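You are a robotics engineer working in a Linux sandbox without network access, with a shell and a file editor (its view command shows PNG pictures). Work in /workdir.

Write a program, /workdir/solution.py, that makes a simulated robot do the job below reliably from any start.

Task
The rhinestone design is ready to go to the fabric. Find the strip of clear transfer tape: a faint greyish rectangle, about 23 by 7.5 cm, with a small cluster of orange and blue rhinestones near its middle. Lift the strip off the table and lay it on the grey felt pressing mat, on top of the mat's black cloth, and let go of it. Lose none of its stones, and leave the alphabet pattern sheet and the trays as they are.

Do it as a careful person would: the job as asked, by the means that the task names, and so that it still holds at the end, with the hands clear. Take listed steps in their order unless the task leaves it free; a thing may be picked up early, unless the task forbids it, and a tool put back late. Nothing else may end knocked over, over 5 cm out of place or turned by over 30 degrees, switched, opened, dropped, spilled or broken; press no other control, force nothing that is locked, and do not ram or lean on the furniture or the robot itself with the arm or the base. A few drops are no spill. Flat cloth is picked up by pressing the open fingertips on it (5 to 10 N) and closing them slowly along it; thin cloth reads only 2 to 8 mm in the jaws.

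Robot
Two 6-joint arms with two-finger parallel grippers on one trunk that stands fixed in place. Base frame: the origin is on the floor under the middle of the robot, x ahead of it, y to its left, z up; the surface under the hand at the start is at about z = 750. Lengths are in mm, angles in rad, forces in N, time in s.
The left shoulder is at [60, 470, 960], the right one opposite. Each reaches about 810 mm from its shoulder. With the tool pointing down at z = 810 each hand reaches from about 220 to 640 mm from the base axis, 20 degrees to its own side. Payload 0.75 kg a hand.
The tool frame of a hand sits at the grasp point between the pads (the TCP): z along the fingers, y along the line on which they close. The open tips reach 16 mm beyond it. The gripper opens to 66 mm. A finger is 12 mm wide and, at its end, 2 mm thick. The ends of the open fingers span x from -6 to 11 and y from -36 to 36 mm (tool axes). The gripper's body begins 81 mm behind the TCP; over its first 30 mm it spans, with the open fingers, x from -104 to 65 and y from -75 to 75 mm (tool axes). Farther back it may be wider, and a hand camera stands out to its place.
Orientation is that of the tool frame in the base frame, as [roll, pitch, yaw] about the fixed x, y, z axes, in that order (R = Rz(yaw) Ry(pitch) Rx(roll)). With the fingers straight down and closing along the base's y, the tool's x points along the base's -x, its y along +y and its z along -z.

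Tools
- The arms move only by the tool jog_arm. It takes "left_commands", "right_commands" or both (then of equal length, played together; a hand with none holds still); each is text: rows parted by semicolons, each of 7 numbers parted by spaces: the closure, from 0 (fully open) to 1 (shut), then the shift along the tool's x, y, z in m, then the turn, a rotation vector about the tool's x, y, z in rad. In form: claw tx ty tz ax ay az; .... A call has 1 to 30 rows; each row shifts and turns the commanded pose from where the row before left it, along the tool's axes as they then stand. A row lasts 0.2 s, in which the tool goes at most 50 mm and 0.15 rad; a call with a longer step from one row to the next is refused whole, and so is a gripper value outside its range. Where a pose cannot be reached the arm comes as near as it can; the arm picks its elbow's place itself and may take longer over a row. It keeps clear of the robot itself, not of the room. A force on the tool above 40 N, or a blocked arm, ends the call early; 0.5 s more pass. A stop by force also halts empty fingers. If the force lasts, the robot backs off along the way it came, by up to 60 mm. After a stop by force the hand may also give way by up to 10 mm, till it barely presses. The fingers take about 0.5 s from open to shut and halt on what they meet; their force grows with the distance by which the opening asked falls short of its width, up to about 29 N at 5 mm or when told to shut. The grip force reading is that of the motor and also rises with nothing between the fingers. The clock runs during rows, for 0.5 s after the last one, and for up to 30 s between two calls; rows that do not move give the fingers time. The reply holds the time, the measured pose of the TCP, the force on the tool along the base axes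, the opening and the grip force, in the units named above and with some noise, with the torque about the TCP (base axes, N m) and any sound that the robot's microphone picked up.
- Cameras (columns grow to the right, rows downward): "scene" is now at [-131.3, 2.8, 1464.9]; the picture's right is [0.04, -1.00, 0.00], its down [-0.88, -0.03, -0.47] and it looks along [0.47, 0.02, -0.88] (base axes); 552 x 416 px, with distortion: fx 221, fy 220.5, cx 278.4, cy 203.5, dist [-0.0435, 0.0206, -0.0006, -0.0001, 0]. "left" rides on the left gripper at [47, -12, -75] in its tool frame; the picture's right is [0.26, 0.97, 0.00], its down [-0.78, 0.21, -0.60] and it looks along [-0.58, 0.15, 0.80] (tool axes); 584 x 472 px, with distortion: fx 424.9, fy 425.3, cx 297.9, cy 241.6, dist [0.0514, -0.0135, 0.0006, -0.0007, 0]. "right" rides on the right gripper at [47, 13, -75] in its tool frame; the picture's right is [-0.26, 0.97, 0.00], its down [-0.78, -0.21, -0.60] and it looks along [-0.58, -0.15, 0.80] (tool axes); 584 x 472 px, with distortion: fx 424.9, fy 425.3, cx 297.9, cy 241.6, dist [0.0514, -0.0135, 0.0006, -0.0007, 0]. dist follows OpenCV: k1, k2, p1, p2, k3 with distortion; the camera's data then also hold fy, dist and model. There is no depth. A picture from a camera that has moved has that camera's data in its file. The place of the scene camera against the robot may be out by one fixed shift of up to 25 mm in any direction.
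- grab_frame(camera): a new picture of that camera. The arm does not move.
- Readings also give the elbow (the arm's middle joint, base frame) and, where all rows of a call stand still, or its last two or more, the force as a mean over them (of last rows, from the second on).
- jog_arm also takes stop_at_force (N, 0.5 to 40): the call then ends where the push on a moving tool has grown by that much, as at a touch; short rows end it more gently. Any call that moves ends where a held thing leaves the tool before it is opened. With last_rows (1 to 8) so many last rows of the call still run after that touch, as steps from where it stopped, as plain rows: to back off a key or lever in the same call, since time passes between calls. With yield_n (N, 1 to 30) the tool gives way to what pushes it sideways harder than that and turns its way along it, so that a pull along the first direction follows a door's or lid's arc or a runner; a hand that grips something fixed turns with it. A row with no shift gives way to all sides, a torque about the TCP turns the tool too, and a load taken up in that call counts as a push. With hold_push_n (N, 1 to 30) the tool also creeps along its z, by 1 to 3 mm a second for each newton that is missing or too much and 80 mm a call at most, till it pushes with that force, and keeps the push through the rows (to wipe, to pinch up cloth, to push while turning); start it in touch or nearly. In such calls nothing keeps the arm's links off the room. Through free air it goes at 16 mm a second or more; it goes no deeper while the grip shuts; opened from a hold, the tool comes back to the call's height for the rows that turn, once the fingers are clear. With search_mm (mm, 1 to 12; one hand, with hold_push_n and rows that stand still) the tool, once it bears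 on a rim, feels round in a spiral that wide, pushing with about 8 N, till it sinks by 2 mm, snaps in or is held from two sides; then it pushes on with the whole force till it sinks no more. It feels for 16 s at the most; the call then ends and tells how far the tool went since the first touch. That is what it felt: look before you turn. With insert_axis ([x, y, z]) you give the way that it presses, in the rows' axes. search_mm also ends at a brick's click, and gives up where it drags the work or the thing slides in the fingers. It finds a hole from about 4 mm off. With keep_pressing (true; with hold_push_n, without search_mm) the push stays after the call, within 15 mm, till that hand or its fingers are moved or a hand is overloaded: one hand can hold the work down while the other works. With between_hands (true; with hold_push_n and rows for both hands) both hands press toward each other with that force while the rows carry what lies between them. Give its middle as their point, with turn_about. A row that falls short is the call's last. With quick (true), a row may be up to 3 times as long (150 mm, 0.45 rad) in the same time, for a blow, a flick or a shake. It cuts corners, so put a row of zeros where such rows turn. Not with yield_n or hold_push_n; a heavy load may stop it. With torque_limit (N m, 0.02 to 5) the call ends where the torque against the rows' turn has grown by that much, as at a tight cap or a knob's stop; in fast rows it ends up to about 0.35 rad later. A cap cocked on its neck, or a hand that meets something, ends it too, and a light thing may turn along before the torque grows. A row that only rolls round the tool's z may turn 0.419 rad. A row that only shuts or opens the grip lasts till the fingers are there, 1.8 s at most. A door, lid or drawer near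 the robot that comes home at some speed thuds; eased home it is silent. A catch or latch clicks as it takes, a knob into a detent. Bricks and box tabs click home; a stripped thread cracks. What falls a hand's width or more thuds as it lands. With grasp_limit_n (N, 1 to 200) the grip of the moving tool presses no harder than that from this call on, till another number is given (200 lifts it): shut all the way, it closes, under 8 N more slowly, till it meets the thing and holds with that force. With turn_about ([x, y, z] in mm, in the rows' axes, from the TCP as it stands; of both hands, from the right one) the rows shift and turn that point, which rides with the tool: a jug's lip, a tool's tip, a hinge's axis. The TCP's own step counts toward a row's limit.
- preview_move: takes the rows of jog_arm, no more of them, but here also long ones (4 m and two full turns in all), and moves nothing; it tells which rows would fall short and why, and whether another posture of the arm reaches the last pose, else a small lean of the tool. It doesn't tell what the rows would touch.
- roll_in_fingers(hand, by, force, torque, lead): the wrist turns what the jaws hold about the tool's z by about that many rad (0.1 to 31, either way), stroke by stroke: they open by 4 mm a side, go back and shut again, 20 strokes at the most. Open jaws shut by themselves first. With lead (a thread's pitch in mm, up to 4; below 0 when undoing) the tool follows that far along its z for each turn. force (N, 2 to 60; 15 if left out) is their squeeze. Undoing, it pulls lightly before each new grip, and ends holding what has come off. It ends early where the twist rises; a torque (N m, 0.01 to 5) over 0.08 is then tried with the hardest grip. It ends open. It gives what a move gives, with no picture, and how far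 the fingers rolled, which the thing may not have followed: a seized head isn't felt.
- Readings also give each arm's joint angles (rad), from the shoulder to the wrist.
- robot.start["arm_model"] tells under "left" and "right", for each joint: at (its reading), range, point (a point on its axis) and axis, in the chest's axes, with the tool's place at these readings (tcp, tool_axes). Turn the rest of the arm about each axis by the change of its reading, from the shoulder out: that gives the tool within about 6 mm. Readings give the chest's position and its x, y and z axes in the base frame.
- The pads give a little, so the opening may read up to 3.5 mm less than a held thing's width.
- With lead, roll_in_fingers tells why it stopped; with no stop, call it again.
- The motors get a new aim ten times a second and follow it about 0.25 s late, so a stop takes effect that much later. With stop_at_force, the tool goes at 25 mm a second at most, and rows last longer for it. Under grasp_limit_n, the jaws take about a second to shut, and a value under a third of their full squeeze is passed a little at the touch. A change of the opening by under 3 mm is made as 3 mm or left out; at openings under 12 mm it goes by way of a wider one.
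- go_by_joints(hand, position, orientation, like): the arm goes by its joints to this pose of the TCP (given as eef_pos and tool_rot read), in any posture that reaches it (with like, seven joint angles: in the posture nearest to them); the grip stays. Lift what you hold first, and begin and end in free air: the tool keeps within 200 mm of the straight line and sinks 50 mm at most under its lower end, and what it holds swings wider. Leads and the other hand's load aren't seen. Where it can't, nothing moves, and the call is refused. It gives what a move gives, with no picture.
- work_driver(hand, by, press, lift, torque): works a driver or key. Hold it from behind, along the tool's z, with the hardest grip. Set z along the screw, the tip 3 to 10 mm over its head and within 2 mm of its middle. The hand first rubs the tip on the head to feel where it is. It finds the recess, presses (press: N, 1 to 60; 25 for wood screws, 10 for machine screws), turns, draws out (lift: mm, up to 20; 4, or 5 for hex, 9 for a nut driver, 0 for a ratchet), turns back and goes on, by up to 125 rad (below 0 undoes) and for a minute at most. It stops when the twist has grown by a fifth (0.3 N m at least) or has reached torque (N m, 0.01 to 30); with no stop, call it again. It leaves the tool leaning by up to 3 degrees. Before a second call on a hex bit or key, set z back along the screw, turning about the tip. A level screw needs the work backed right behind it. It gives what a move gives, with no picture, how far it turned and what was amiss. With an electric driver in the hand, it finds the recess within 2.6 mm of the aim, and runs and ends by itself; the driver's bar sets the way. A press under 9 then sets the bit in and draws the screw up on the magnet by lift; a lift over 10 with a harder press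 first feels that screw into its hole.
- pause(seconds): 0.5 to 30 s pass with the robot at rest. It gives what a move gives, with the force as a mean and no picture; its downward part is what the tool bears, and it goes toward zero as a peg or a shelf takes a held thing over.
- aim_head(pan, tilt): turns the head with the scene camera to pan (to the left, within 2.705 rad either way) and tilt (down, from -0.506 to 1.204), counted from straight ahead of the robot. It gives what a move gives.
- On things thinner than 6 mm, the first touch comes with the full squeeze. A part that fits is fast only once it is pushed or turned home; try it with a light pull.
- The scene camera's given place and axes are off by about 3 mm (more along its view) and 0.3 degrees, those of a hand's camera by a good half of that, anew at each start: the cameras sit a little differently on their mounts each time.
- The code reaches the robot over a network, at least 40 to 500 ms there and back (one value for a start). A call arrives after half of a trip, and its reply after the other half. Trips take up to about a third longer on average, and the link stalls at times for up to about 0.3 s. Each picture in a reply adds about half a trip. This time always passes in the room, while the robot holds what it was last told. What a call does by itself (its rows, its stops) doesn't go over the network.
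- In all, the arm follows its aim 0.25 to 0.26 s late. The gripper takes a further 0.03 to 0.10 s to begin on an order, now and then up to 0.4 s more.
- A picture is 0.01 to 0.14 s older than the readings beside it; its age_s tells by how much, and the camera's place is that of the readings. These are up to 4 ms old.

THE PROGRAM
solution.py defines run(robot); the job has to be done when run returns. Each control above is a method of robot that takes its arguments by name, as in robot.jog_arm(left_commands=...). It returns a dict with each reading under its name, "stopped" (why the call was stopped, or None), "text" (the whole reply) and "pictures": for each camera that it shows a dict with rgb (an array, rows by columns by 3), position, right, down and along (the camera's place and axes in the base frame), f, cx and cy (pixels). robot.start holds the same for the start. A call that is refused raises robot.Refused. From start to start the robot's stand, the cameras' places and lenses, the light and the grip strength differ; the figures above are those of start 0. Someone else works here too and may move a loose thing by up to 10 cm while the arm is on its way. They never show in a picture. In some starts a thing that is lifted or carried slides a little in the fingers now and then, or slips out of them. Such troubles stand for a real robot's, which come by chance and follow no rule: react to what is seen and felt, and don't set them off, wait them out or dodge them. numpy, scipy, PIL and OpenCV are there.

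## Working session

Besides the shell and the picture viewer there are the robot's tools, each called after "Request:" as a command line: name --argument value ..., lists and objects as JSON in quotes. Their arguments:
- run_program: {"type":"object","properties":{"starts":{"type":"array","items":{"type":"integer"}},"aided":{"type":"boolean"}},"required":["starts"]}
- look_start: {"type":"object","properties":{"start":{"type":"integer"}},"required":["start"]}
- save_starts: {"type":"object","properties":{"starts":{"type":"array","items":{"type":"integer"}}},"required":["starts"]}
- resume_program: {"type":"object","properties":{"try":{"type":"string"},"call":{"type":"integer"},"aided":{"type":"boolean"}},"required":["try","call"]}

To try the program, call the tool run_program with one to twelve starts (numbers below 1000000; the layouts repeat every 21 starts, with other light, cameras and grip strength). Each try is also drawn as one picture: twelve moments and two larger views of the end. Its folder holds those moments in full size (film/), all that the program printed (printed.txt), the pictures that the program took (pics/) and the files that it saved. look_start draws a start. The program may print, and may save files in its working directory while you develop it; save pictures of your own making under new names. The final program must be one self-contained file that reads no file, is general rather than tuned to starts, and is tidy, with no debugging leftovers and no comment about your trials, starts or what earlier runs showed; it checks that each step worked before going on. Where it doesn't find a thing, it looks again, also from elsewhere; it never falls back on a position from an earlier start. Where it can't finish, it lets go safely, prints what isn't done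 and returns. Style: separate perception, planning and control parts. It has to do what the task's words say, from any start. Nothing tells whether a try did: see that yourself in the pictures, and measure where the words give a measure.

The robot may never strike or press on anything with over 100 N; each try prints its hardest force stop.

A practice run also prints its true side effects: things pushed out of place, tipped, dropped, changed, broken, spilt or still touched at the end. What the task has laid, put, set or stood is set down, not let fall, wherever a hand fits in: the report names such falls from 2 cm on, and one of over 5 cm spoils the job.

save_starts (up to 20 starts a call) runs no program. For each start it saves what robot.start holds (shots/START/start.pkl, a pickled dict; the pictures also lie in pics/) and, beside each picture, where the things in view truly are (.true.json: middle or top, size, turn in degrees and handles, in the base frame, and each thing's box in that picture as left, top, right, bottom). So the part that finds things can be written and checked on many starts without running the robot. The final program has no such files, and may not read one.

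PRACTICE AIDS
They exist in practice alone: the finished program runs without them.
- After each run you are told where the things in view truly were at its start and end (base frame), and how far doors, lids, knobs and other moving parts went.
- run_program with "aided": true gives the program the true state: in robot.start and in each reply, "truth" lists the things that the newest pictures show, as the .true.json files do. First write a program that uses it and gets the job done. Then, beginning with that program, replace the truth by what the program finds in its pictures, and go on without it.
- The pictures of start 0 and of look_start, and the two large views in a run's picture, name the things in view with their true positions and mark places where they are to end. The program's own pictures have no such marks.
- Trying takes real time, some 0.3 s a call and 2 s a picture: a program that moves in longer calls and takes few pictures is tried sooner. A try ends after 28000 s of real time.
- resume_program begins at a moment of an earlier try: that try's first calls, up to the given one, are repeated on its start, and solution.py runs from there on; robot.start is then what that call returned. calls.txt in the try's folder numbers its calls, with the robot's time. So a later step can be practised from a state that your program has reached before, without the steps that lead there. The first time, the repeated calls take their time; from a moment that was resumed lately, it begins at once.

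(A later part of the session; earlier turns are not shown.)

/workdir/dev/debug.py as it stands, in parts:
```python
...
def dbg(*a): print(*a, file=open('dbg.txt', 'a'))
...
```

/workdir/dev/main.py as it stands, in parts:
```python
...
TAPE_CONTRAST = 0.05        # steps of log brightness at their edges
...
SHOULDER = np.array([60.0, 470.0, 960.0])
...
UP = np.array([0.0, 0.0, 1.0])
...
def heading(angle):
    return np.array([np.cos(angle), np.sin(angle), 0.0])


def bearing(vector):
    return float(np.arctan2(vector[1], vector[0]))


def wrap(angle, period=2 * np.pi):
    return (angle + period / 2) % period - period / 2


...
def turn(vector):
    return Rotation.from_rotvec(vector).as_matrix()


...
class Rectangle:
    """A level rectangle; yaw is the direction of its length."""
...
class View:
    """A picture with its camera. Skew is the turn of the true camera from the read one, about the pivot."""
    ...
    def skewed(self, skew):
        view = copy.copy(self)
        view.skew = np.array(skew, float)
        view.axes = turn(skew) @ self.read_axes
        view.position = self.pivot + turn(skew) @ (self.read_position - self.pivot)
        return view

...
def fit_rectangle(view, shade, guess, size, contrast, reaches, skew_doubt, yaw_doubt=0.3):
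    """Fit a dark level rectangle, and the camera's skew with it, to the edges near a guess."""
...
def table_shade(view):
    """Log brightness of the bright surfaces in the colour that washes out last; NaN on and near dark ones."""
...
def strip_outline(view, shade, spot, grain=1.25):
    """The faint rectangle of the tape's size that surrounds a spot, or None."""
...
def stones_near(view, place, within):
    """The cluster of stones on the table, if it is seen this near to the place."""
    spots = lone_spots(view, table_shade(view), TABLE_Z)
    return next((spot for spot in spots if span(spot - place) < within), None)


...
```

```bash
cd /workdir && cat dev/debug.py; echo ------; cat dev/inject.py; echo ------; cat dev/var.py; echo -----; cat dev/rep.py; echo ------; cat dev/show.py; ls runs | tail -40
```

```text
# ---- debugging wrapper (not part of the solution) ----
import os as _os, pickle as _pickle, sys as _sys
np.set_printoptions(precision=1, suppress=True, linewidth=220)
START = int(_os.getcwd().split('start')[-1].split('_')[0]) if 'start' in _os.getcwd() else -1
def dbg(*a): print(*a, file=open('dbg.txt', 'a'))
class _Spy:
    def __init__(s, r): s._r = r; s.start = r.start; s.Refused = r.Refused; s.log = []; s.last = r.start; s.n = 0
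    def __getattr__(s, name):
        def call(**kw):
            l = getattr(s._r, name)(**kw); s.n += 1
            f = _sys._getframe(1); who = []
            while f:
                if isinstance(f.f_locals.get('self'), Job): who.append(f.f_code.co_name)
                f = f.f_back
            tag = f"{s.n} {name[:4]} {who[0] if who else ''}"
            if 'left_eef_pos' in l and name != 'preview_move':
                s.last = l; k = 'left'
                dbg(f"[{tag}] t={l['time']} p={np.array(l[k+'_eef_pos'])} rot={l[k+'_tool_rot']} F={np.array(l[k+'_wrist_force'])} gap={l[k+'_finger_gap']} gf={l[k+'_gripper_force']} stop={l['stopped']}")
                for key in l:
                    if 'sound' in key or 'heard' in key: dbg('   SOUND', key, l[key])
            else: dbg(f"[{tag}]", kw.get('camera', ''), [k for k in l if 'short' in k])
            if name == 'grab_frame':
                s.log.append((tag, l, {k: v for k, v in s.last.items() if k != 'pictures'}))
            for t in l.get('truth', []) or []:
                if t['name'] == 'transfer tape' and name == 'jog_arm':
                    dbg('      tape c', np.array(t['centre']), 'top', t['top_z'], 'open', t['lies_open'], 'corners', str(np.array(t['own_corners']).round().astype(int).tolist()))
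            return l
        return call
def _spy_on(name):
    inner = globals()[name]
    def outer(*a, **k):
        r = inner(*a, **k)
        fit = r[1] if isinstance(r, tuple) else r
        if isinstance(fit, Fit):
            dbg('   *', name, 'c', fit.shape.centre, 'yaw %.1f size %.0f %.0f' % (np.degrees(fit.shape.yaw), fit.shape.length, fit.shape.width), 'skew', np.degrees(fit.skew), 'sup', fit.support, *( ['stones', r[0].stones] if isinstance(r, tuple) else []))
        else: dbg('   *', name, r)
        return r
    globals()[name] = outer
for _n in ('find_cloth', 'find_strip', 'stones_on_cloth'):
    if _n in globals(): _spy_on(_n)
_run = run
def run(robot):
    spy = _Spy(robot)
    try: _run(spy)
    finally: _pickle.dump(spy.log, open('log.pkl', 'wb'))
------
_mode = START % 100
_state = {'done': False, 'n': 0}
def _drop(h):
    _state['done'] = True; dbg('   INJECT drop at', h.position)
    h.jog([[0.85, 0, 0, 0, 0, 0, 0]] * 4 + [[1, 0, 0, 0, 0, 0, 0]])
_move = Hand.move
def _inj_move(self, goal, step=35.0):
    if self.holding and not _state['done']:
        _state['n'] += 1; n = _state['n']; f = _sys._getframe(1); who = []
        while f: who.append(f.f_code.co_name); f = f.f_back
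        def part(k):
            p = self.pose; _move(self, Pose(p.position + k * (goal.position - p.position), p.yaw + k * wrap(goal.yaw - p.yaw), goal.tilt), step); _drop(self)
        if 'lift' in who and goal.position[2] > 900:
            if _mode == 0: _drop(self); return False
            if _mode == 1: part(0.5); return False
        if 'lay' in who:
            _state['lay'] = k = _state.get('lay', 0) + 1
            if _mode == 2: _drop(self); return False
            if _mode == 3: part(0.35); return False
            if _mode == 4: part(0.7); return False
            if _mode >= 5 and 'settle' not in who:
                _state['d'] = k = _state.get('d', 0) + 1
                if k == {5: 1, 6: 3, 7: 4, 8: 5}[_mode]: _drop(self); return False
    return _move(self, goal, step)
Hand.move = _inj_move
_loc = Job.locate_strip
def _one_look(self, hints):
    if _state['done']:
        self.hand.closure = 0
        self.hand.settle(strip_viewing_pose(hints[0].shape)); self.hand.look(6)
        self.hand.settle(viewing_pose(hints[0].shape.point(-120), hints[0].shape.yaw, 400)); self.hand.look(6)
        raise StopIteration
    return _loc(self, hints)
Job.locate_strip = _one_look
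_r2 = _run
def _run(robot):
    try: _r2(robot)
    except StopIteration: pass
------
PINCH_OPENING, PINCH_INSET, RELEASE_PUSH = {0:(14,20,0),1:(16,20,0),2:(20,20,6),3:(16,20,4),4:(12,20,0),5:(20,35,0),6:(20,12,4),7:(14,30,0),8:(20,20,0),9:(24,20,3),10:(20,20,0),11:(16,12,0)}[START%100]
-----
import sys,re,glob
for d in sys.argv[1:]:
    L=open(d+'/dbg.txt').read().split('\n'); ev=[]; prev=None; top=None
    for i,l in enumerate(L):
        m=re.match(r'\[(\d+) (\w+) (\w*)\](?: t=(\S+) p=\[(.*?)\] rot=\[(.*?)\].*gap=(\S+) gf=(\S+) stop=(.*))?',l)
        if l.strip().startswith('tape c'): top=re.search(r'top (\S+) open (\S+)',l).groups()
        if 'SOUND' in l: ev.append(l.strip())
        if not m or not m.group(4): continue
        n,_,who,t,p,rot,gap,gf,stop=m.groups(); gap=float(gap); z=float(p.split()[2])
        if stop!='None': ev.append(f'STOP#{n} {who} z={z} {stop[:70]}')
        if prev is not None and who=='pinch' and gap<5 and prev>5: ev.append(f'pinch#{n} z={z} gap={gap} gf={gf}')
        if prev is not None and who in('lift','lay') and gap<0.6 and prev>=0.6: ev.append(f'LOST#{n} {who} z={z}')
        prev=gap
    ins=[l for l in L if 'inspect' in l and '*' in l]
    print(d.split('_start')[-1],'; '.join(ev),'| end top/open',top)
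------
import pickle,sys
exec(open('dev/main.py').read())
np.set_printoptions(precision=1,suppress=True,linewidth=200)
ims=[]
for a in sys.argv[1:]:
    d,ns=a.split(':'); log=pickle.load(open(f'runs/{d}/log.pkl','rb'))
    for n in ns.split(','):
        tag,rep,last=[x for x in log if x[0].split()[0]==n][0]
        cam=list(rep['pictures'])[0]; v=View(rep['pictures'][cam])
        s=cv2.GaussianBlur(v.shade,(0,0),1.0); hp=s-cv2.GaussianBlur(s,(0,0),8)
        im=np.clip(v.rgb[...,::-1]*0.6+30+np.clip(hp,-.04,.04)[...,None]*1200,0,255).astype(np.uint8)
        im=cv2.resize(im,(584,472)); cv2.putText(im,d[-3:]+' '+tag,(5,20),0,0.6,(0,255,255),2); ims.append(im)
cols=min(len(ims),3 if len(ims)<=6 else 4)
while len(ims)%cols: ims.append(np.zeros_like(ims[0]))
im=np.vstack([np.hstack(ims[i:i+cols]) for i in range(0,len(ims),cols)]); f=min(1,1500/im.shape[1])
cv2.imwrite('v.png',cv2.resize(im,None,fx=f,fy=f,interpolation=cv2.INTER_AREA))
008_start1
008_start2
008_start3
008_start4
008_start5
008_start6
008_start7
009_start0
009_start1
009_start2
009_start3
009_start4
009_start5
009_start6
009_start8
010_start0
010_start1
010_start2
010_start3
011_start100
011_start101
011_start102
011_start103
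011_start104
011_start105
011_start106
011_start107
011_start108
011_start109
011_start110
011_start111
012_start107
013_start200
013_start201
013_start202
013_start203
013_start204
013_start205
013_start206
013_start207
```

```bash
cd /workdir && grep -n -A1 -E "pinch|find_" runs/013_start206/dbg.txt | cut -c1-230 | head -120
```

```text
1:   * find_strip c [450.6 -46.  750. ] yaw 131.0 size 227 69 skew [-1.2 -3.1  0. ] sup [0.8 0.  0.9 1. ] stones [478.5 -42.7 750. ]
2:   * find_strip (None, None)
3-[1 jog_ park_other_hand] t=3.5 p=[482.  357.5 955.6] rot=[3.14, -0.01, 3.14] F=[-5.2  1.3 -3.1] gap=66.0 gf=0.0 stop=None
--
6:   * find_cloth c [343.6 236.3 762. ] yaw 49.7 size 254 173 skew [-0. -0. -0.] sup [1.  1.  0.9 0.9]
7-[3 jog_ locate_cloth] t=8.9 p=[ 429.1  407.2 1001. ] rot=[-3.136, 0.003, 0.873] F=[16.2 -3.6  1.5] gap=66.0 gf=0.1 stop=None
--
10:   * find_cloth c [343.6 236.1 762. ] yaw 49.7 size 254 173 skew [-0. -0.  0.] sup [1.  1.  0.9 0.9]
11-[5 grab locate_cloth] left []
12:   * find_cloth c [333.8 229.7 762. ] yaw 49.7 size 249 169 skew [-4.6  0.8 -1.1] sup [1. 1. 1. 1.]
13-[6 jog_ locate_strip] t=13.8 p=[324.4  43.5 946.2] rot=[3.044, 0.021, 2.297] F=[-9.4 17.2 -4.1] gap=66.0 gf=0.0 stop=None
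--
16:   * find_strip c [445.1 -41.4 750. ] yaw 133.1 size 224 68 skew [-2.4  4.  -1.1] sup [0.9 1.  1.  1. ] stones [471.9 -37.8 750. ]
17:[8 prev pinch]  []
18:[9 jog_ pinch] t=16.4 p=[376.4  26.2 859.8] rot=[3.058, 0.213, 2.325] F=[ 1.2 -3.2  4.3] gap=66.0 gf=0.2 stop=None
19-      tape c [445. -38. 750.] top 750.0 open 1.0 corners [[547, -96, 750], [392, 68, 750], [342, 21, 750], [497, -143, 750]]
20:[10 jog_ pinch] t=17.7 p=[378.2  30.7 815.9] rot=[3.058, 0.215, 2.325] F=[ 1.5 -3.5  5.3] gap=66.0 gf=0.0 stop=None
21-      tape c [445. -38. 750.] top 750.0 open 1.0 corners [[547, -96, 750], [392, 68, 750], [342, 21, 750], [497, -143, 750]]
22:[11 grab pinch] left []
23:[12 jog_ pinch] t=19.5 p=[374.9  29.9 789.8] rot=[3.063, 0.211, 2.326] F=[ 2.9 -2.9  5.6] gap=28.0 gf=0.0 stop=None
24-      tape c [445. -38. 750.] top 750.0 open 1.0 corners [[547, -96, 750], [392, 68, 750], [342, 21, 750], [497, -143, 750]]
25:[13 jog_ pinch] t=20.7 p=[369.   29.1 774.7] rot=[3.053, 0.199, 2.326] F=[-4.5  6.9  4. ] gap=28.0 gf=0.1 stop=None
26-      tape c [445. -38. 750.] top 750.0 open 1.0 corners [[547, -96, 750], [392, 68, 750], [342, 21, 750], [497, -143, 750]]
27:[14 jog_ pinch] t=23.4 p=[371.   26.  766.4] rot=[3.056, 0.215, 2.325] F=[-6.8  9.6 10.7] gap=27.8 gf=0.1 stop=None
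28-      tape c [447. -40. 750.] top 750.0 open 1.0 corners [[550, -98, 750], [394, 66, 750], [344, 18, 750], [501, -145, 750]]
29:[15 jog_ pinch] t=26.6 p=[372.2  25.1 766. ] rot=[3.056, 0.222, 2.323] F=[-5.1  6.6 12. ] gap=0.0 gf=25.5 stop=None
30-      tape c [459. -28. 751.] top 754.0 open 1.0 corners [[564, -82, 750], [402, 74, 750], [355, 26, 751], [517, -131, 750]]
--
38:   * find_strip c [453.6 -25.3 750. ] yaw 135.4 size 221 67 skew [-2.4  4.  -1.1] sup [0.9 1.  1.  1. ] stones [479.4 -19.7 750. ]
39:[20 prev pinch]  []
40:[21 jog_ pinch] t=33.4 p=[383.   36.3 882.3] rot=[3.075, 0.244, 2.37] F=[ 1.9 -2.7  5.9] gap=66.0 gf=0.0 stop=None
41-      tape c [454. -22. 751.] top 755.0 open 1.0 corners [[559, -76, 750], [397, 81, 750], [350, 33, 750], [511, -125, 750]]
42:[22 jog_ pinch] t=35.1 p=[385.2  43.2 815.7] rot=[3.061, 0.217, 2.36] F=[ 0.7 -2.8  4.8] gap=66.0 gf=0.0 stop=None
43-      tape c [454. -22. 751.] top 755.0 open 1.0 corners [[559, -76, 750], [397, 81, 750], [350, 33, 750], [511, -125, 750]]
44:[23 grab pinch] left []
45:[24 jog_ pinch] t=36.9 p=[381.5  40.5 789.2] rot=[3.052, 0.211, 2.368] F=[0.4 1.1 5.5] gap=28.0 gf=0.0 stop=None
46:[25 jog_ pinch] t=38.1 p=[378.6  40.5 776.7] rot=[3.053, 0.202, 2.368] F=[-4.6  8.2  5. ] gap=28.0 gf=0.0 stop=None
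47:[26 jog_ pinch] t=40.8 p=[380.6  36.1 766.5] rot=[3.061, 0.222, 2.367] F=[-3.4  4.4 11.8] gap=27.8 gf=0.1 stop=None
48-      tape c [459. -24. 750.] top 753.0 open 1.0 corners [[565, -75, 750], [399, 78, 750], [353, 28, 751], [519, -126, 750]]
49:[27 jog_ pinch] t=44.4 p=[381.7  34.9 766. ] rot=[3.063, 0.227, 2.365] F=[-8.2 10.2  9.5] gap=0.0 gf=25.3 stop=None
50-      tape c [469. -15. 750.] top 754.0 open 1.0 corners [[576, -65, 750], [407, 85, 750], [362, 35, 750], [530, -116, 750]]
--
55:   * find_strip c [465.6  -7.3 750. ] yaw 137.4 size 222 79 skew [-2.5  3.9 -1.1] sup [0.2 0.8 1.  0.8] stones [487.3  -5.  750. ]
56:[32 prev pinch]  []
57:[33 jog_ pinch] t=51.3 p=[392.2  52.9 882. ] rot=[3.084, 0.246, 2.407] F=[ 1.2 -2.2  5. ] gap=66.0 gf=0.1 stop=None
58-      tape c [461.  -7. 751.] top 755.0 open 1.0 corners [[568, -57, 750], [400, 94, 750], [356, 45, 750], [522, -108, 750]]
59:[34 jog_ pinch] t=53.0 p=[395.1  59.5 815.7] rot=[3.054, 0.22, 2.4] F=[ 2.  -2.8  5.6] gap=66.0 gf=0.1 stop=None
60-      tape c [461.  -7. 751.] top 755.0 open 1.0 corners [[568, -57, 750], [400, 94, 750], [356, 45, 750], [522, -108, 750]]
61:[35 grab pinch] left []
62:[36 jog_ pinch] t=54.7 p=[389.2  56.4 789.5] rot=[3.058, 0.206, 2.398] F=[ 0.5 -0.8  6.1] gap=28.0 gf=0.1 stop=None
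63:[37 jog_ pinch] t=56.0 p=[387.7  54.7 777.8] rot=[3.062, 0.213, 2.4] F=[ 2.2 -2.1  4.5] gap=28.0 gf=0.0 stop=None
64:[38 jog_ pinch] t=58.6 p=[389.5  52.4 766.6] rot=[3.065, 0.227, 2.398] F=[-1.3  1.6 11.2] gap=27.8 gf=0.1 stop=None
65-      tape c [463.  -8. 750.] top 754.0 open 1.0 corners [[570, -58, 750], [401, 92, 750], [357, 43, 750], [525, -109, 750]]
66:[39 jog_ pinch] t=62.1 p=[390.5  51.7 766.4] rot=[3.06, 0.231, 2.393] F=[-8.4 11.5 10.6] gap=0.0 gf=25.5 stop=None
67-      tape c [472.   0. 751.] top 755.0 open 1.0 corners [[578, -50, 750], [411, 101, 750], [367, 52, 751], [533, -101, 750]]
--
75:   * find_strip c [467.7   0.7 750. ] yaw 136.4 size 222 67 skew [-2.7  3.7 -1.1] sup [0.4 1.  1.  1. ] stones [494.    6.9 750. ]
76:[44 prev pinch]  []
77:[45 jog_ pinch] t=69.1 p=[395.8  61.4 881.8] rot=[3.074, 0.244, 2.393] F=[ 1.3 -2.9  5.8] gap=66.0 gf=0.0 stop=None
78-      tape c [466.   6. 751.] top 758.0 open 1.0 corners [[572, -46, 750], [406, 107, 750], [362, 59, 750], [525, -96, 750]]
79:[46 jog_ pinch] t=70.7 p=[397.7  67.7 814.7] rot=[3.061, 0.211, 2.379] F=[ 1.4 -3.3  5.2] gap=66.0 gf=0.1 stop=None
80-      tape c [466.   6. 751.] top 758.0 open 1.0 corners [[572, -46, 750], [406, 107, 750], [362, 59, 750], [525, -96, 750]]
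81:[47 grab pinch] left []
82:[48 jog_ pinch] t=72.5 p=[391.9  68.  790.4] rot=[3.06, 0.213, 2.381] F=[ 2.7 -2.7  5.7] gap=28.0 gf=0.1 stop=None
83-      tape c [466.   6. 751.] top 758.0 open 1.0 corners [[572, -46, 750], [406, 107, 750], [362, 59, 750], [525, -96, 750]]
84:[49 jog_ pinch] t=73.8 p=[388.4  67.4 776.9] rot=[3.051, 0.206, 2.38] F=[-0.8  1.8  5.9] gap=28.0 gf=0.1 stop=None
85-      tape c [466.   6. 751.] top 758.0 open 1.0 corners [[572, -46, 750], [406, 107, 750], [362, 59, 750], [525, -96, 750]]
86:[50 jog_ pinch] t=76.4 p=[389.9  64.4 766.7] rot=[3.056, 0.22, 2.384] F=[-6.5 10.5 10. ] gap=27.8 gf=0.0 stop=None
87-      tape c [468.   3. 751.] top 755.0 open 1.0 corners [[573, -49, 750], [408, 105, 750], [363, 57, 750], [527, -99, 750]]
88:[51 jog_ pinch] t=83.5 p=[390.9  63.  766.7] rot=[3.054, 0.225, 2.381] F=[-2.9  4.2 10.5] gap=0.0 gf=22.3 stop=None
89-      tape c [471.   2. 751.] top 756.0 open 1.0 corners [[570, -61, 750], [422, 110, 750], [373, 67, 750], [519, -106, 750]]
```

```bash
cd /workdir && ls runs/013_start206 runs/013_start206/film; cat runs/013_start206/calls.txt | cut -c1-200 | head -40; python3 dev/rep.py runs/011_* runs/012_* runs/013_*
```

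```text
runs/013_start206:
calls.txt
dbg.txt
film
film.png
log.pkl
pics
printed.txt
solution.py

runs/013_start206/film:
00_0s.png
01_4s.png
02_9s.png
03_15s.png
04_27s.png
05_32s.png
06_44s.png
07_50s.png
08_62s.png
09_67s.png
10_83s.png
11_86s.png
1 3.5 s jog_arm
2 3.6 s grab_frame
3 8.9 s jog_arm
4 9.1 s grab_frame
5 9.9 s grab_frame
6 13.8 s jog_arm
7 14.0 s grab_frame
8 14.8 s preview_move
9 16.4 s jog_arm
10 17.7 s jog_arm
11 17.8 s grab_frame
12 19.5 s jog_arm
13 20.7 s jog_arm
14 23.4 s jog_arm
15 26.6 s jog_arm
16 28.5 s jog_arm
17 29.5 s jog_arm
18 30.8 s jog_arm
19 30.9 s grab_frame
20 31.8 s preview_move
21 33.4 s jog_arm
22 35.1 s jog_arm
23 35.2 s grab_frame
24 36.9 s jog_arm
25 38.1 s jog_arm
26 40.8 s jog_arm
27 44.4 s jog_arm
28 46.3 s jog_arm
29 47.4 s jog_arm
30 48.6 s jog_arm
31 48.8 s grab_frame
32 49.6 s preview_move
33 51.3 s jog_arm
34 53.0 s jog_arm
35 53.1 s grab_frame
36 54.7 s jog_arm
37 56.0 s jog_arm
38 58.6 s jog_arm
39 62.1 s jog_arm
40 63.9 s jog_arm
100 pinch#15 z=767.0 gap=0.0 gf=23.1; pinch#28 z=767.0 gap=1.3 gf=28.8 | end top/open ('782.0', '0.96')
101 pinch#15 z=766.1 gap=0.0 gf=25.7; pinch#28 z=766.4 gap=0.0 gf=25.0; pinch#41 z=765.8 gap=1.4 gf=33.3 | end top/open ('780.0', '0.95')
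102 pinch#15 z=767.0 gap=1.6 gf=12.0 | end top/open ('779.0', '0.97')
103 pinch#15 z=773.3 gap=0.0 gf=23.5; pinch#29 z=773.5 gap=1.3 gf=32.4 | end top/open ('778.0', '0.97')
104 pinch#15 z=767.7 gap=0.0 gf=17.2; pinch#28 z=768.0 gap=0.0 gf=17.2; pinch#41 z=768.0 gap=0.0 gf=16.7; pinch#54 z=768.1 gap=0.0 gf=17.2 | end top/open ('762.0', '1.0')
105 pinch#15 z=767.5 gap=1.4 gf=23.1 | end top/open ('787.0', '0.96')
106 pinch#15 z=767.4 gap=1.3 gf=18.1 | end top/open ('778.0', '1.0')
107 pinch#15 z=767.8 gap=0.0 gf=4.5; pinch#28 z=767.8 gap=0.0 gf=21.5; pinch#61 z=767.3 gap=0.0 gf=20.6 | end top/open ('760.0', '1.0')
108 pinch#15 z=766.7 gap=1.6 gf=10.6 | end top/open ('776.0', '0.99')
109 pinch#17 z=766.2 gap=1.4 gf=26.0 | end top/open ('779.0', '0.96')
110 pinch#15 z=768.1 gap=1.8 gf=3.2 | end top/open ('778.0', '0.97')
111 pinch#19 z=772.4 gap=0.0 gf=17.3; pinch#32 z=772.7 gap=1.6 gf=21.7 | end top/open ('778.0', '0.99')
107  | end top/open ('750.0', '1.0')
200 pinch#15 z=770.1 gap=1.5 gf=31.1; LOST#18 lift z=821.8 | end top/open ('766.0', '0.99')
201 pinch#15 z=770.2 gap=1.8 gf=7.3; LOST#19 lift z=912.1 | end top/open ('767.0', '0.98')
202 pinch#15 z=769.6 gap=1.4 gf=30.8; LOST#19 lay z=1028.4 | end top/open ('768.0', '0.97')
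203 pinch#15 z=766.8 gap=1.5 gf=31.3; LOST#20 lay z=1007.7 | end top/open ('776.0', '0.97')
204 pinch#15 z=768.6 gap=0.0 gf=25.3; pinch#27 z=768.3 gap=1.9 gf=7.2; LOST#32 lay z=1013.5 | end top/open ('778.0', '0.97')
205 pinch#15 z=767.0 gap=1.6 gf=29.4; LOST#21 lay z=1002.9 | end top/open ('783.0', '0.96')
206 pinch#15 z=766.0 gap=0.0 gf=25.5; pinch#27 z=766.0 gap=0.0 gf=25.3; pinch#39 z=766.4 gap=0.0 gf=25.5; pinch#51 z=766.7 gap=0.0 gf=22.3 | end top/open ('758.0', '1.0')
207 pinch#15 z=766.6 gap=1.3 gf=32.6; LOST#24 lay z=900.8 | end top/open ('782.0', '0.97')
```

```bash
cd /workdir && cat > dev/slide.py <<'EOF'
import sys,re,numpy as np
np.set_printoptions(precision=1,suppress=True,linewidth=200)
num=lambda s:np.array([float(x) for x in re.findall(r'-?\d+\.?\d*',s)])
for d in sys.argv[1:]:
    try: L=open(d+'/dbg.txt').read().split('\n')
    except: continue
    skew=None; prev=None; k=0
    for i,l in enumerate(L):
        if 'find_strip c' in l: skew=num(re.search(r'skew \[(.*?)\]',l).group(1))
        m=re.match(r'\[(\d+) (\w+) (\w*)\] t=(\S+) p=\[(.*?)\] rot=\[(.*?)\] F=\[(.*?)\].*gap=(\S+) gf=(\S+) stop=(.*)',l)
        if not m: continue
        c=num(L[i+1].split('corners')[1]).reshape(4,3) if 'corners' in L[i+1] else None
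        cur=dict(who=m.group(3),t=float(m.group(4)),p=num(m.group(5)),rot=num(m.group(6)),F=num(m.group(7)),gap=float(m.group(8)),c=c,top=c is not None and float(re.search(r'top (\S+)',L[i+1]).group(1)))
        if prev and cur['who']=='pinch' and cur['gap']<5 and prev['gap']>5 and c is not None and prev['c'] is not None:
            k+=1
            yaw=cur['rot'][2]-np.pi; h=np.array([np.cos(yaw),np.sin(yaw),0]); a=np.array([-h[1],h[0],0])
            near=np.argsort(prev['c']@h)[:2]; near=near[np.argsort(prev['c'][near]@a)]
            mid=prev['c'][near].mean(0); rel=prev['p']-mid
            print(d[5:],k,'open %.0f'%prev['gap'],'gap',cur['gap'],'rollskew %.1f'%(skew@h),'readroll %.1f'%np.degrees((cur['rot'][0])%(2*np.pi)-np.pi),'pitch %.2f'%cur['rot'][1],'inset %.0f lat %.0f'%(rel@h,rel@a),'slide',(c[near]-prev['c'][near])@a,'top',cur['top'],'z',prev['p'][2],cur['p'][2],'Fz',prev['F'][2],cur['F'][2],'dt %.1f'%(cur['t']-prev['t']))
        prev=cur
EOF
python3 dev/slide.py runs/008_* runs/009_* runs/010_* runs/011_* runs/013_*
```

```text
010_start0 1 open 20 gap 1.3 rollskew -2.7 readroll -2.9 pitch 0.23 inset 20 lat 2 slide [ 8.3 -6.9] top 766.0 z 767.8 767.6 Fz 12.1 10.3 dt 2.7
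010_start1 1 open 20 gap 1.5 rollskew -0.9 readroll -1.3 pitch 0.20 inset 18 lat 5 slide [10.5 -9.2] top 764.0 z 767.5 767.5 Fz 11.3 9.6 dt 7.1
010_start2 1 open 20 gap 1.5 rollskew -4.1 readroll -4.5 pitch 0.22 inset 22 lat 1 slide [ 9.6 -8.4] top 769.0 z 767.7 768.0 Fz 12.1 11.7 dt 6.7
010_start3 1 open 20 gap 1.5 rollskew 0.0 readroll -0.1 pitch 0.19 inset 18 lat 3 slide [ 6.3 -9.9] top 766.0 z 766.8 766.8 Fz 10.3 10.0 dt 2.2
011_start100 1 open 14 gap 0.0 rollskew -3.4 readroll -3.4 pitch 0.23 inset 22 lat -2 slide [ 4.7 -2.8] top 759.0 z 767.0 767.0 Fz 11.6 11.0 dt 2.8
011_start100 2 open 14 gap 1.3 rollskew -3.1 readroll -3.1 pitch 0.24 inset 23 lat 1 slide [ 9.  -4.1] top 764.0 z 766.9 767.0 Fz 10.9 12.0 dt 2.1
011_start101 1 open 16 gap 0.0 rollskew -4.3 readroll -4.6 pitch 0.24 inset 15 lat -7 slide [6.4 2.8] top 756.0 z 766.0 766.1 Fz 11.3 12.6 dt 2.5
011_start101 2 open 16 gap 0.0 rollskew -4.2 readroll -4.0 pitch 0.25 inset 17 lat -8 slide [ 6.4 -0.7] top 762.0 z 766.3 766.4 Fz 10.7 9.7 dt 2.4
011_start101 3 open 16 gap 1.4 rollskew -3.8 readroll -3.7 pitch 0.24 inset 17 lat -6 slide [ 8.3 -3.4] top 766.0 z 765.7 765.8 Fz 12.6 9.3 dt 2.7
011_start102 1 open 20 gap 1.6 rollskew 0.4 readroll 0.6 pitch 0.17 inset 10 lat 10 slide [ 9.2 -9.2] top 767.0 z 767.0 767.0 Fz 10.7 11.0 dt 6.7
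011_start103 1 open 16 gap 0.0 rollskew 4.6 readroll 4.5 pitch 0.28 inset 30 lat -5 slide [-2.9 -5.7] top 758.0 z 773.4 773.3 Fz 11.3 9.8 dt 2.8
011_start103 2 open 16 gap 1.3 rollskew 4.9 readroll 4.7 pitch 0.29 inset 31 lat -2 slide [ 5.  -6.4] top 764.0 z 773.5 773.5 Fz 9.7 10.6 dt 2.4
011_start104 1 open 12 gap 0.0 rollskew -0.5 readroll -0.3 pitch 0.23 inset 16 lat 2 slide [-2.7 -3.5] top 753.0 z 768.0 768.0 Fz 10.7 10.0 dt 3.3
011_start104 2 open 12 gap 0.0 rollskew -0.9 readroll -1.2 pitch 0.22 inset 17 lat 1 slide [ 2.6 -3.8] top 761.0 z 768.0 768.1 Fz 11.7 10.3 dt 7.9
011_start105 1 open 20 gap 1.4 rollskew -2.7 readroll -2.7 pitch 0.22 inset 34 lat -4 slide [ 3.7 -8.4] top 764.0 z 767.4 767.5 Fz 12.5 11.2 dt 2.8
011_start106 1 open 20 gap 1.3 rollskew -0.8 readroll -0.9 pitch 0.21 inset 5 lat 2 slide [ 7.6 -7.8] top 764.0 z 767.5 767.4 Fz 12.3 11.1 dt 3.0
011_start107 1 open 13 gap 0.0 rollskew -4.0 readroll -3.9 pitch 0.23 inset 32 lat -5 slide [ 2.  -2.8] top 757.0 z 768.0 767.8 Fz 11.5 11.6 dt 6.8
011_start107 2 open 14 gap 0.0 rollskew -3.5 readroll -3.6 pitch 0.23 inset 34 lat -5 slide [-1.6 -3.2] top 758.0 z 767.7 767.8 Fz 11.0 10.0 dt 2.6
011_start107 3 open 14 gap 0.0 rollskew -3.0 readroll -2.9 pitch 0.18 inset 37 lat -4 slide [-3.2 -4.2] top 760.0 z 767.3 767.3 Fz 10.0 10.9 dt 6.9
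011_start108 1 open 20 gap 1.6 rollskew -0.1 readroll 0.1 pitch 0.20 inset 16 lat 5 slide [ 8.5 -8.5] top 770.0 z 766.7 766.7 Fz 11.3 11.5 dt 6.9
011_start109 1 open 24 gap 1.4 rollskew -0.6 readroll -0.7 pitch 0.18 inset 13 lat 9 slide [16.1 -9.7] top 767.0 z 766.0 766.2 Fz 11.6 9.8 dt 2.9
011_start110 1 open 20 gap 1.8 rollskew -2.4 readroll -2.4 pitch 0.20 inset 20 lat -1 slide [ 8.6 -8.1] top 765.0 z 768.0 768.1 Fz 10.6 11.7 dt 6.6
011_start111 1 open 16 gap 0.0 rollskew 4.0 readroll 4.0 pitch 0.26 inset 13 lat 1 slide [-2.8 -3.5] top 753.0 z 772.5 772.4 Fz 9.0 11.1 dt 3.0
011_start111 2 open 16 gap 1.6 rollskew 3.9 readroll 3.6 pitch 0.28 inset 13 lat 3 slide [ 5.7 -9.1] top 764.0 z 772.4 772.7 Fz 10.7 10.6 dt 7.3
013_start200 1 open 28 gap 1.5 rollskew 1.3 readroll 1.5 pitch 0.23 inset 17 lat 5 slide [ 10.6 -12.7] top 767.0 z 770.0 770.1 Fz 10.9 10.5 dt 3.7
013_start201 1 open 28 gap 1.8 rollskew 2.4 readroll 2.5 pitch 0.24 inset 16 lat -3 slide [ 16.3 -12.1] top 768.0 z 770.3 770.2 Fz 10.4 11.3 dt 7.4
013_start202 1 open 28 gap 1.4 rollskew 3.1 readroll 3.3 pitch 0.20 inset 11 lat 7 slide [ 14.9 -12.7] top 767.0 z 769.6 769.6 Fz 10.5 10.3 dt 3.5
013_start203 1 open 28 gap 1.5 rollskew -1.8 readroll -1.9 pitch 0.22 inset 13 lat -5 slide [ 14.9 -13.5] top 768.0 z 766.5 766.8 Fz 10.2 10.0 dt 3.1
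013_start204 1 open 28 gap 0.0 rollskew -0.0 readroll -0.1 pitch 0.23 inset 14 lat 3 slide [ -5.3 -11.1] top 757.0 z 768.7 768.6 Fz 11.2 8.8 dt 3.2
013_start204 2 open 28 gap 1.9 rollskew -0.0 readroll -0.1 pitch 0.21 inset 10 lat 4 slide [ 10.3 -11.7] top 767.0 z 768.3 768.3 Fz 10.8 11.5 dt 7.8
013_start205 1 open 28 gap 1.6 rollskew -4.0 readroll -4.1 pitch 0.23 inset 19 lat 1 slide [ 15.  -11.1] top 768.0 z 767.1 767.0 Fz 11.1 10.1 dt 3.2
013_start206 1 open 28 gap 0.0 rollskew -4.6 readroll -4.9 pitch 0.22 inset 13 lat -9 slide [13.5 11.3] top 754.0 z 766.4 766.0 Fz 10.7 12.0 dt 3.2
013_start206 2 open 28 gap 0.0 rollskew -4.5 readroll -4.5 pitch 0.23 inset 15 lat -9 slide [11.3 10.6] top 754.0 z 766.5 766.0 Fz 11.8 9.5 dt 3.6
013_start206 3 open 28 gap 0.0 rollskew -4.5 readroll -4.7 pitch 0.23 inset 18 lat -4 slide [13.4 13.4] top 755.0 z 766.6 766.4 Fz 11.2 10.6 dt 3.5
013_start206 4 open 28 gap 0.0 rollskew -4.5 readroll -5.0 pitch 0.23 inset 15 lat -9 slide [14.1 13.3] top 756.0 z 766.7 766.7 Fz 10.0 10.5 dt 7.1
013_start207 1 open 28 gap 1.3 rollskew 0.4 readroll 0.8 pitch 0.17 inset 5 lat 9 slide [ 14.1 -14.1] top 768.0 z 767.0 766.6 Fz 10.8 10.8 dt 3.0
```

```bash
cd /workdir && python3 - <<'EOF'
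import pickle,numpy as np,glob
np.set_printoptions(precision=3,suppress=True,linewidth=200)
log=pickle.load(open('runs/013_start206/log.pkl','rb'))
for tag,rep,last in log[:6]:
    print(tag,list(rep.keys()),last['left_joint angles'],last['left_elbow'],last['left_eef_pos'])
f=glob.glob('shots/*/start.pkl')[0]
s=pickle.load(open(f,'rb'))
m=s['arm_model']['left']
print(type(m)); 
import json; print(json.dumps(m)[:1800])
for t in log[4][1].get('truth',[]): print({k:v for k,v in t.items() if k!='boxes'})
EOF
python3 dev/show.py 013_start206:7,11,23 013_start204:11 011_start103:11 011_start111:15
```

```text
2 grab cloth_from_head ['stopped', 'text', 'taken', 'truth', 'pictures'] [0.26, 0.309, 0.0, 1.506, 0.002, 1.339, 0.257] [203.0, 432.1, 1227.9] [482.0, 357.5, 955.6]
4 grab cloth_from_head ['stopped', 'text', 'taken', 'truth', 'pictures'] [0.169, 0.072, 0.0, 1.681, 0.0, 1.396, -2.101] [139.9, 456.0, 1254.9] [429.1, 407.2, 1001.0]
5 grab locate_cloth ['stopped', 'text', 'taken', 'truth', 'pictures'] [0.169, 0.072, 0.0, 1.681, 0.0, 1.396, -2.101] [139.9, 456.0, 1254.9] [429.1, 407.2, 1001.0]
7 grab locate_strip ['stopped', 'text', 'taken', 'truth', 'pictures'] [1.056, 0.536, 0.0, 1.178, -0.099, 1.429, 0.225] [160.9, 291.9, 1188.0] [324.4, 43.5, 946.2]
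11 grab pinch ['stopped', 'text', 'taken', 'truth', 'pictures'] [0.988, 0.698, 0.0, 1.363, -0.154, 0.888, 0.264] [191.0, 270.9, 1152.0] [378.2, 30.7, 815.9]
19 grab locate_strip ['stopped', 'text', 'taken', 'truth', 'pictures'] [1.058, 0.543, 0.0, 1.189, -0.087, 1.405, 0.271] [161.0, 291.1, 1186.0] [322.1, 40.2, 938.9]
<class 'dict'>
{"at": [0.41399, 0.25604, 0.0, 1.50744, -0.00087, 1.39085, 0.41172], "range": [[-3.05433, 3.05433], [-1.81514, 1.22173], [0.0, 0.0], [0.03491, 3.10669], [-3.05433, 3.05433], [-1.8326, 2.19911], [-3.05433, 3.05433]], "point": [[60.0, 470.0, -48.0], [60.0, 470.0, 0.0], [60.0, 470.0, 0.0], [182.3, 416.3, 275.1], [362.0, 337.3, 236.8], [451.9, 297.8, 217.7], [450.7, 298.4, 112.9]], "axis": [[0.0, 0.0, -1.0], [0.4023, 0.9155, 0.0], [0.0, 0.0, 0.0], [0.4023, 0.9155, 0.0], [-0.8986, 0.3948, 0.1916], [0.4024, 0.9155, 0.0009], [0.0114, -0.006, 0.9999]], "slides": [false, false, false, false, false, false, false], "tcp": [449.7, 299.0, 17.9], "tool_axes": [[-0.9999, 0.0016, 0.0106], [0.0017, 1.0, 0.006], [-0.0106, 0.006, -0.9999]]}
{'name': 'transfer tape', 'centre': [445.0, -38.0, 750.0], 'corners': [[497.0, -143.0, 750.0], [547.0, -96.0, 750.0], [392.0, 68.0, 750.0], [342.0, 21.0, 750.0]], 'top_z': 750.0, 'own_corners': [[547.0, -96.0, 750.0], [392.0, 68.0, 750.0], [342.0, 21.0, 750.0], [497.0, -143.0, 750.0]], 'lies_open': 1.0}
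{'name': 'pressing mat', 'top': [336.0, 230.0, 762.0], 'size': [280.0, 210.0], 'yaw': -135.0}
{'name': 'rhinestone', 'centre': [462.0, -28.0, 751.0], 'size': [3.0, 3.0, 1.0], 'yaw': 17.0, 'tilt': 180, 'foot_top_z': [751.0, 752.0]}
{'name': 'rhinestone', 'centre': [464.0, -26.0, 751.0], 'size': [3.0, 3.0, 1.0], 'yaw': -26.0, 'tilt': 180, 'foot_top_z': [751.0, 752.0]}
{'name': 'black patch', 'centre': [334.0, 228.0, 762.0], 'corners': [[189.0, 187.0, 762.0], [319.0, 78.0, 762.0], [480.0, 270.0, 762.0], [350.0, 379.0, 762.0]], 'top_z': 762.0, 'own_corners': [[350.0, 379.0, 762.0], [189.0, 187.0, 762.0], [319.0, 78.0, 762.0], [480.0, 270.0, 762.0]], 'lies_open': 1.0}
{'name': 'pressing mat', 'centre': [336.0, 230.0, 756.0], 'size': [290.0, 220.0, 12.0], 'yaw': -135.0, 'tilt': 0, 'foot_top_z': [750.0, 762.0]}
{'name': 'pattern sheet', 'centre': [601.0, 64.0, 750.0], 'corners': [[624.0, -117.0, 750.0], [779.0, 25.0, 750.0], [578.0, 244.0, 750.0], [423.0, 102.0, 750.0]], 'top_z': 750.0, 'own_corners': [[779.0, 25.0, 750.0], [578.0, 244.0, 750.0], [423.0, 102.0, 750.0], [624.0, -117.0, 750.0]], 'lies_open': 1.0}
{'name': 'roll of transfer tape', 'centre': [615.0, -354.0, 784.0], 'size': [74.0, 74.0, 68.0], 'yaw': 135.0, 'tilt': 0, 'foot_top_z': [750.0, 818.0]}
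{'name': 'tray of blue stones', 'centre': [749.0, 156.0, 755.0], 'size': [64.0, 74.0, 10.0], 'yaw': 135.0, 'tilt': 0, 'foot_top_z': [750.0, 760.0]}
{'name': 'tweezer leg', 'centre': [778.0, -74.0, 754.0], 'moves': 'turns', 'axis': [0.01, 0.01, -1.0], 'pivot': [749.0, -106.0, 754.0], 'now': -0.0, 'shut_open': [0.0, 4.0]}
{'name': 'tweezers', 'centre': [786.0, -72.0, 754.0], 'size': [4.0, 120.0, 9.0], 'yaw': 135.0, 'tilt': 1, 'foot_top_z': [749.0, 760.0]}
{'name': 'pot lid', 'centre': [658.0, -420.0, 772.0], 'size': [38.0, 37.0, 8.0], 'yaw': 135.0, 'tilt': 0, 'foot_top_z': [768.0, 776.0]}
{'name': 'tray of green stones', 'centre': [643.0, 375.0, 755.0], 'size': [64.0, 74.0, 10.0], 'yaw': 135.0, 'tilt': 0, 'foot_top_z': [750.0, 760.0]}
{'name': 'tray of purple stones', 'centre': [749.0, 269.0, 755.0], 'size': [64.0, 74.0, 10.0], 'yaw': 135.0, 'tilt': 0, 'foot_top_z': [750.0, 760.0]}
```

View /workdir/v.png

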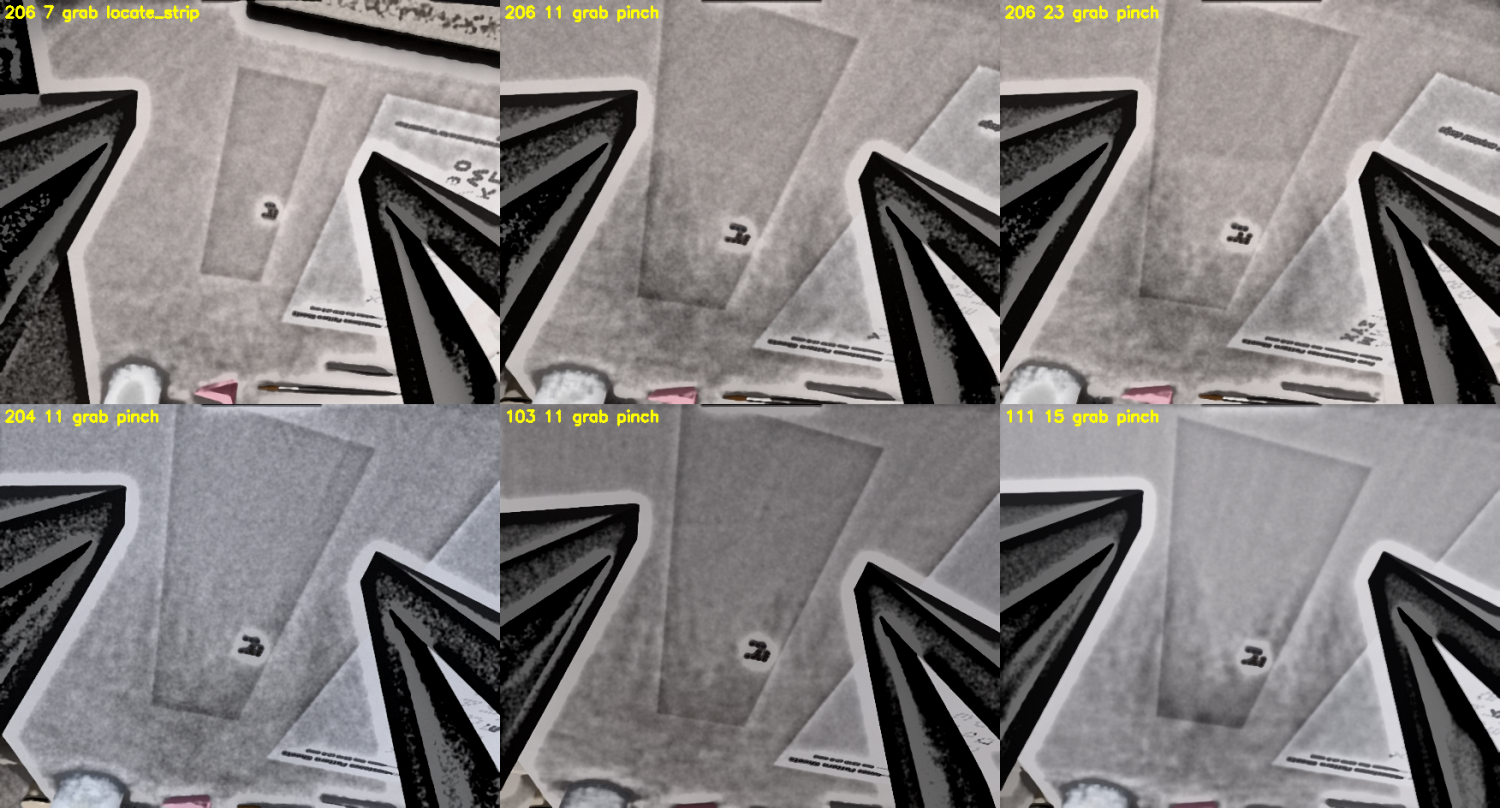

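```bash
cd /workdir && cat > dev/t7.py <<'EOF'
import pickle,sys,re,glob
exec(open('dev/main.py').read())
np.set_printoptions(precision=1,suppress=True,linewidth=200)
num=lambda s:np.array([float(x) for x in re.findall(r'-?\d+\.?\d*',s)])
M=pickle.load(open(glob.glob('shots/*/start.pkl')[0],'rb'))['arm_model']['left']
def joint_axes(q):
    R=np.eye(3); out=[]
    for a,q0,qi in zip(M['axis'],M['at'],q):
        a=np.array(a); out.append(R@a); R=R@turn(a*(qi-q0))
    return np.array(out)
def truth_rect(rep):
    t=[t for t in rep['truth'] if t['name']=='transfer tape'][0]; c=np.array(t['own_corners'])
    d=(c[0]+c[3]-c[1]-c[2]); return Rectangle(c.mean(0),bearing(d),225.5,68.3)
for d in sys.argv[1:]:
    log=pickle.load(open(d+'/log.pkl','rb'))
    L=open(d+'/dbg.txt').read().split('\n')
    cs=[np.radians(num(re.search(r'skew \[(.*?)\]',l).group(1))) for l in L if 'find_cloth c' in l][2]
    c=[x for x in log if 'locate_cloth' in x[0]][0]
    A=joint_axes(c[2]['left_joint angles'])[[3,4,6]].T; off=np.linalg.solve(A,cs)
    bend=turn(-bearing(np.array(c[2]['left_eef_pos'])-SHOULDER)*UP)@cs
    h=[x for x in log if 'pinch' in x[0]]
    if not h: continue
    tag,rep,last=h[0]; p=np.array(last['left_eef_pos'])
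    old=turn(bearing(p-SHOULDER)*UP)@bend; new=joint_axes(last['left_joint angles'])[[3,4,6]].T@off
    v=View(rep['pictures']['left'],p).skewed(old); tr=truth_rect(rep); sh=table_shade(v)
    st=stones_near(v,tr.centre,60)
    if st is None: continue
    g=strip_outline(v,sh,st)
    fit=g and fit_rectangle(v,sh,g,(225.5,68.3),TAPE_CONTRAST,(9,4,3),[0.05,0.05,0.001])
    if not fit: print(d,'no fit'); continue
    B=np.array([heading(tr.yaw),heading(tr.yaw+np.pi/2),UP])
    ms=fit.skew+wrap(tr.yaw-fit.shape.yaw,np.pi)*UP
    print(d[5:],'offs',np.degrees(off),'old',np.degrees(B@old),'new',np.degrees(B@new),'meas',np.degrees(B@ms),'sup',fit.support,'size %.0f %.0f'%(fit.shape.length,fit.shape.width))
EOF
python3 dev/t7.py runs/010_* runs/011_* runs/013_*
```

```text
010_start0 offs [0.9 2.7 3.3] old [-2.7  1.   3.6] new [-3.2  0.9  4.2] meas [-3.1  0.6  3.9] sup [0.9 0.  0.9 1. ] size 226 69
010_start1 offs [-0.6  1.3  1.4] old [-1.4 -0.5  1.6] new [-1.6 -0.5  1.8] meas [-1.2 -0.9  1.5] sup [1.  0.  0.9 0. ] size 226 67
010_start2 offs [0.7 4.7 3.8] old [-4.6  1.3  4.6] new [-4.8  1.1  5.9] meas [-4.3  1.   5.8] sup [1.  0.  0.8 1. ] size 226 68
010_start3 offs [-0.9 -0.1  0.3] old [ 0.1 -0.9  0.3] new [ 0.  -0.9  0.3] meas [-0.5 -1.   0.4] sup [1.  0.  0.9 0.5] size 225 67
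011_start100 offs [-0.2  4.   2.4] old [-4.   0.2  2.9] new [-4.3  0.2  3.5] meas [-3.9  0.2  3.9] sup [1.  0.  0.9 1. ] size 225 69
011_start101 offs [-0.1  5.1 -2. ] old [-5.   0.5 -1.1] new [-4.   0.8  0.5] meas [-3.3  0.4  0.7] sup [1.  0.  0.9 1. ] size 225 68
011_start102 offs [-2.3 -0.8 -1.6] old [ 0.6 -2.3 -1.7] new [ 0.8 -2.3 -1.8] meas [ 0.9 -2.4 -2.2] sup [1.  0.  0.9 1. ] size 226 68
011_start103 offs [ 3.  -4.2 -0.1] old [ 4.5  2.3 -0.9] new [ 4.   2.4 -2.2] meas [ 3.5  2.9 -2.1] sup [1.  0.6 0.9 0.8] size 233 70
011_start104 offs [0.2 1.4 1.5] old [-1.3  0.3  1.7] new [-1.5  0.3  2.1] meas [-1.   0.2  2.1] sup [1.  0.  0.9 0.8] size 226 69
011_start105 offs [0.8 2.7 2.7] old [-2.6  0.9  2.9] new [-3.1  0.8  3.3] meas [-3.1  0.7  3.7] sup [0.9 0.  0.9 1. ] size 226 69
011_start106 offs [-0.6  1.2  0.9] old [-1.2 -0.5  1.1] new [-1.4 -0.5  1.3] meas [-1.3 -0.7  1.5] sup [1.  0.8 0.9 1. ] size 227 69
011_start107 offs [0.4 4.9 3.8] old [-4.6  1.   4.7] new [-5.1  0.9  5.8] meas [-4.   0.9  5.9] sup [0.9 0.  0.9 1. ] size 225 68
011_start108 offs [-0.9 -0.1  0.2] old [ 0.1 -0.9  0.2] new [ 0.1 -0.9  0.2] meas [-0.1 -1.   0.5] sup [1.  0.  0.9 0.8] size 226 69
011_start109 offs [-1.8  0.4  0.9] old [-0.5 -1.7  1. ] new [-0.7 -1.7  1. ] meas [-1.  -1.9  1. ] sup [0.9 0.  0.9 1. ] size 225 67
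011_start110 offs [-0.2  2.9  3.2] old [-2.9  0.1  3.7] new [-3.3  0.1  4.5] meas [-2.8 -0.2  4.5] sup [1.  0.  0.9 1. ] size 226 69
011_start111 offs [ 1.5 -3.1 -0.6] old [ 3.2  1.4 -0.8] new [ 3.   1.4 -1.8] meas [ 3.4  1.6 -2. ] sup [1.  1.  1.  0.8] size 235 71
013_start200 offs [ 0.  -1.3  0.6] old [ 1.3 -0.1  0.3] new [ 1.  -0.1 -0.1] meas [ 0.8 -0.   0. ] sup [0.9 0.8 0.9 0.8] size 230 69
013_start201 offs [ 0.9 -2.3 -2.7] old [ 2.3  0.9 -2.9] new [ 2.8  0.8 -3.5] meas [ 2.5  0.8 -3.5] sup [1.  0.  0.9 1. ] size 226 70
013_start202 offs [-0.  -3.2 -0.8] old [ 3.2 -0.3 -1.2] new [ 3.2 -0.3 -1.8] meas [ 2.4 -0.6 -2.1] sup [1.  0.  0.9 0.8] size 226 70
013_start203 offs [ 0.1  1.9 -0.9] old [-1.8  0.3 -0.6] new [-1.4  0.3 -0. ] meas [-1.3  0.3  0.1] sup [1.  0.5 0.9 0. ] size 225 67
013_start204 offs [0.2 0.  4.9] old [-0.   0.2  4.9] new [-1.   0.3  4.8] meas [-0.9 -0.1  4.7] sup [1.  0.5 0.9 1. ] size 231 70
013_start205 offs [-0.4  4.   2.2] old [-4.  -0.   2.7] new [-4.3 -0.   3.4] meas [-3.6  0.1  3.6] sup [1.  0.  0.9 1. ] size 225 69
013_start206 offs [ 0.   4.7 -2. ] old [-4.6  0.6 -1.1] new [-3.7  0.9  0.3] meas [-3.6  0.7  0.7] sup [1.  0.5 0.9 1. ] size 222 67
013_start207 offs [-2.2 -1.  -1.6] old [ 0.8 -2.3 -1.7] new [ 1.  -2.3 -1.8] meas [ 1.  -2.3 -1.8] sup [1.  0.  0.9 1. ] size 225 68
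```

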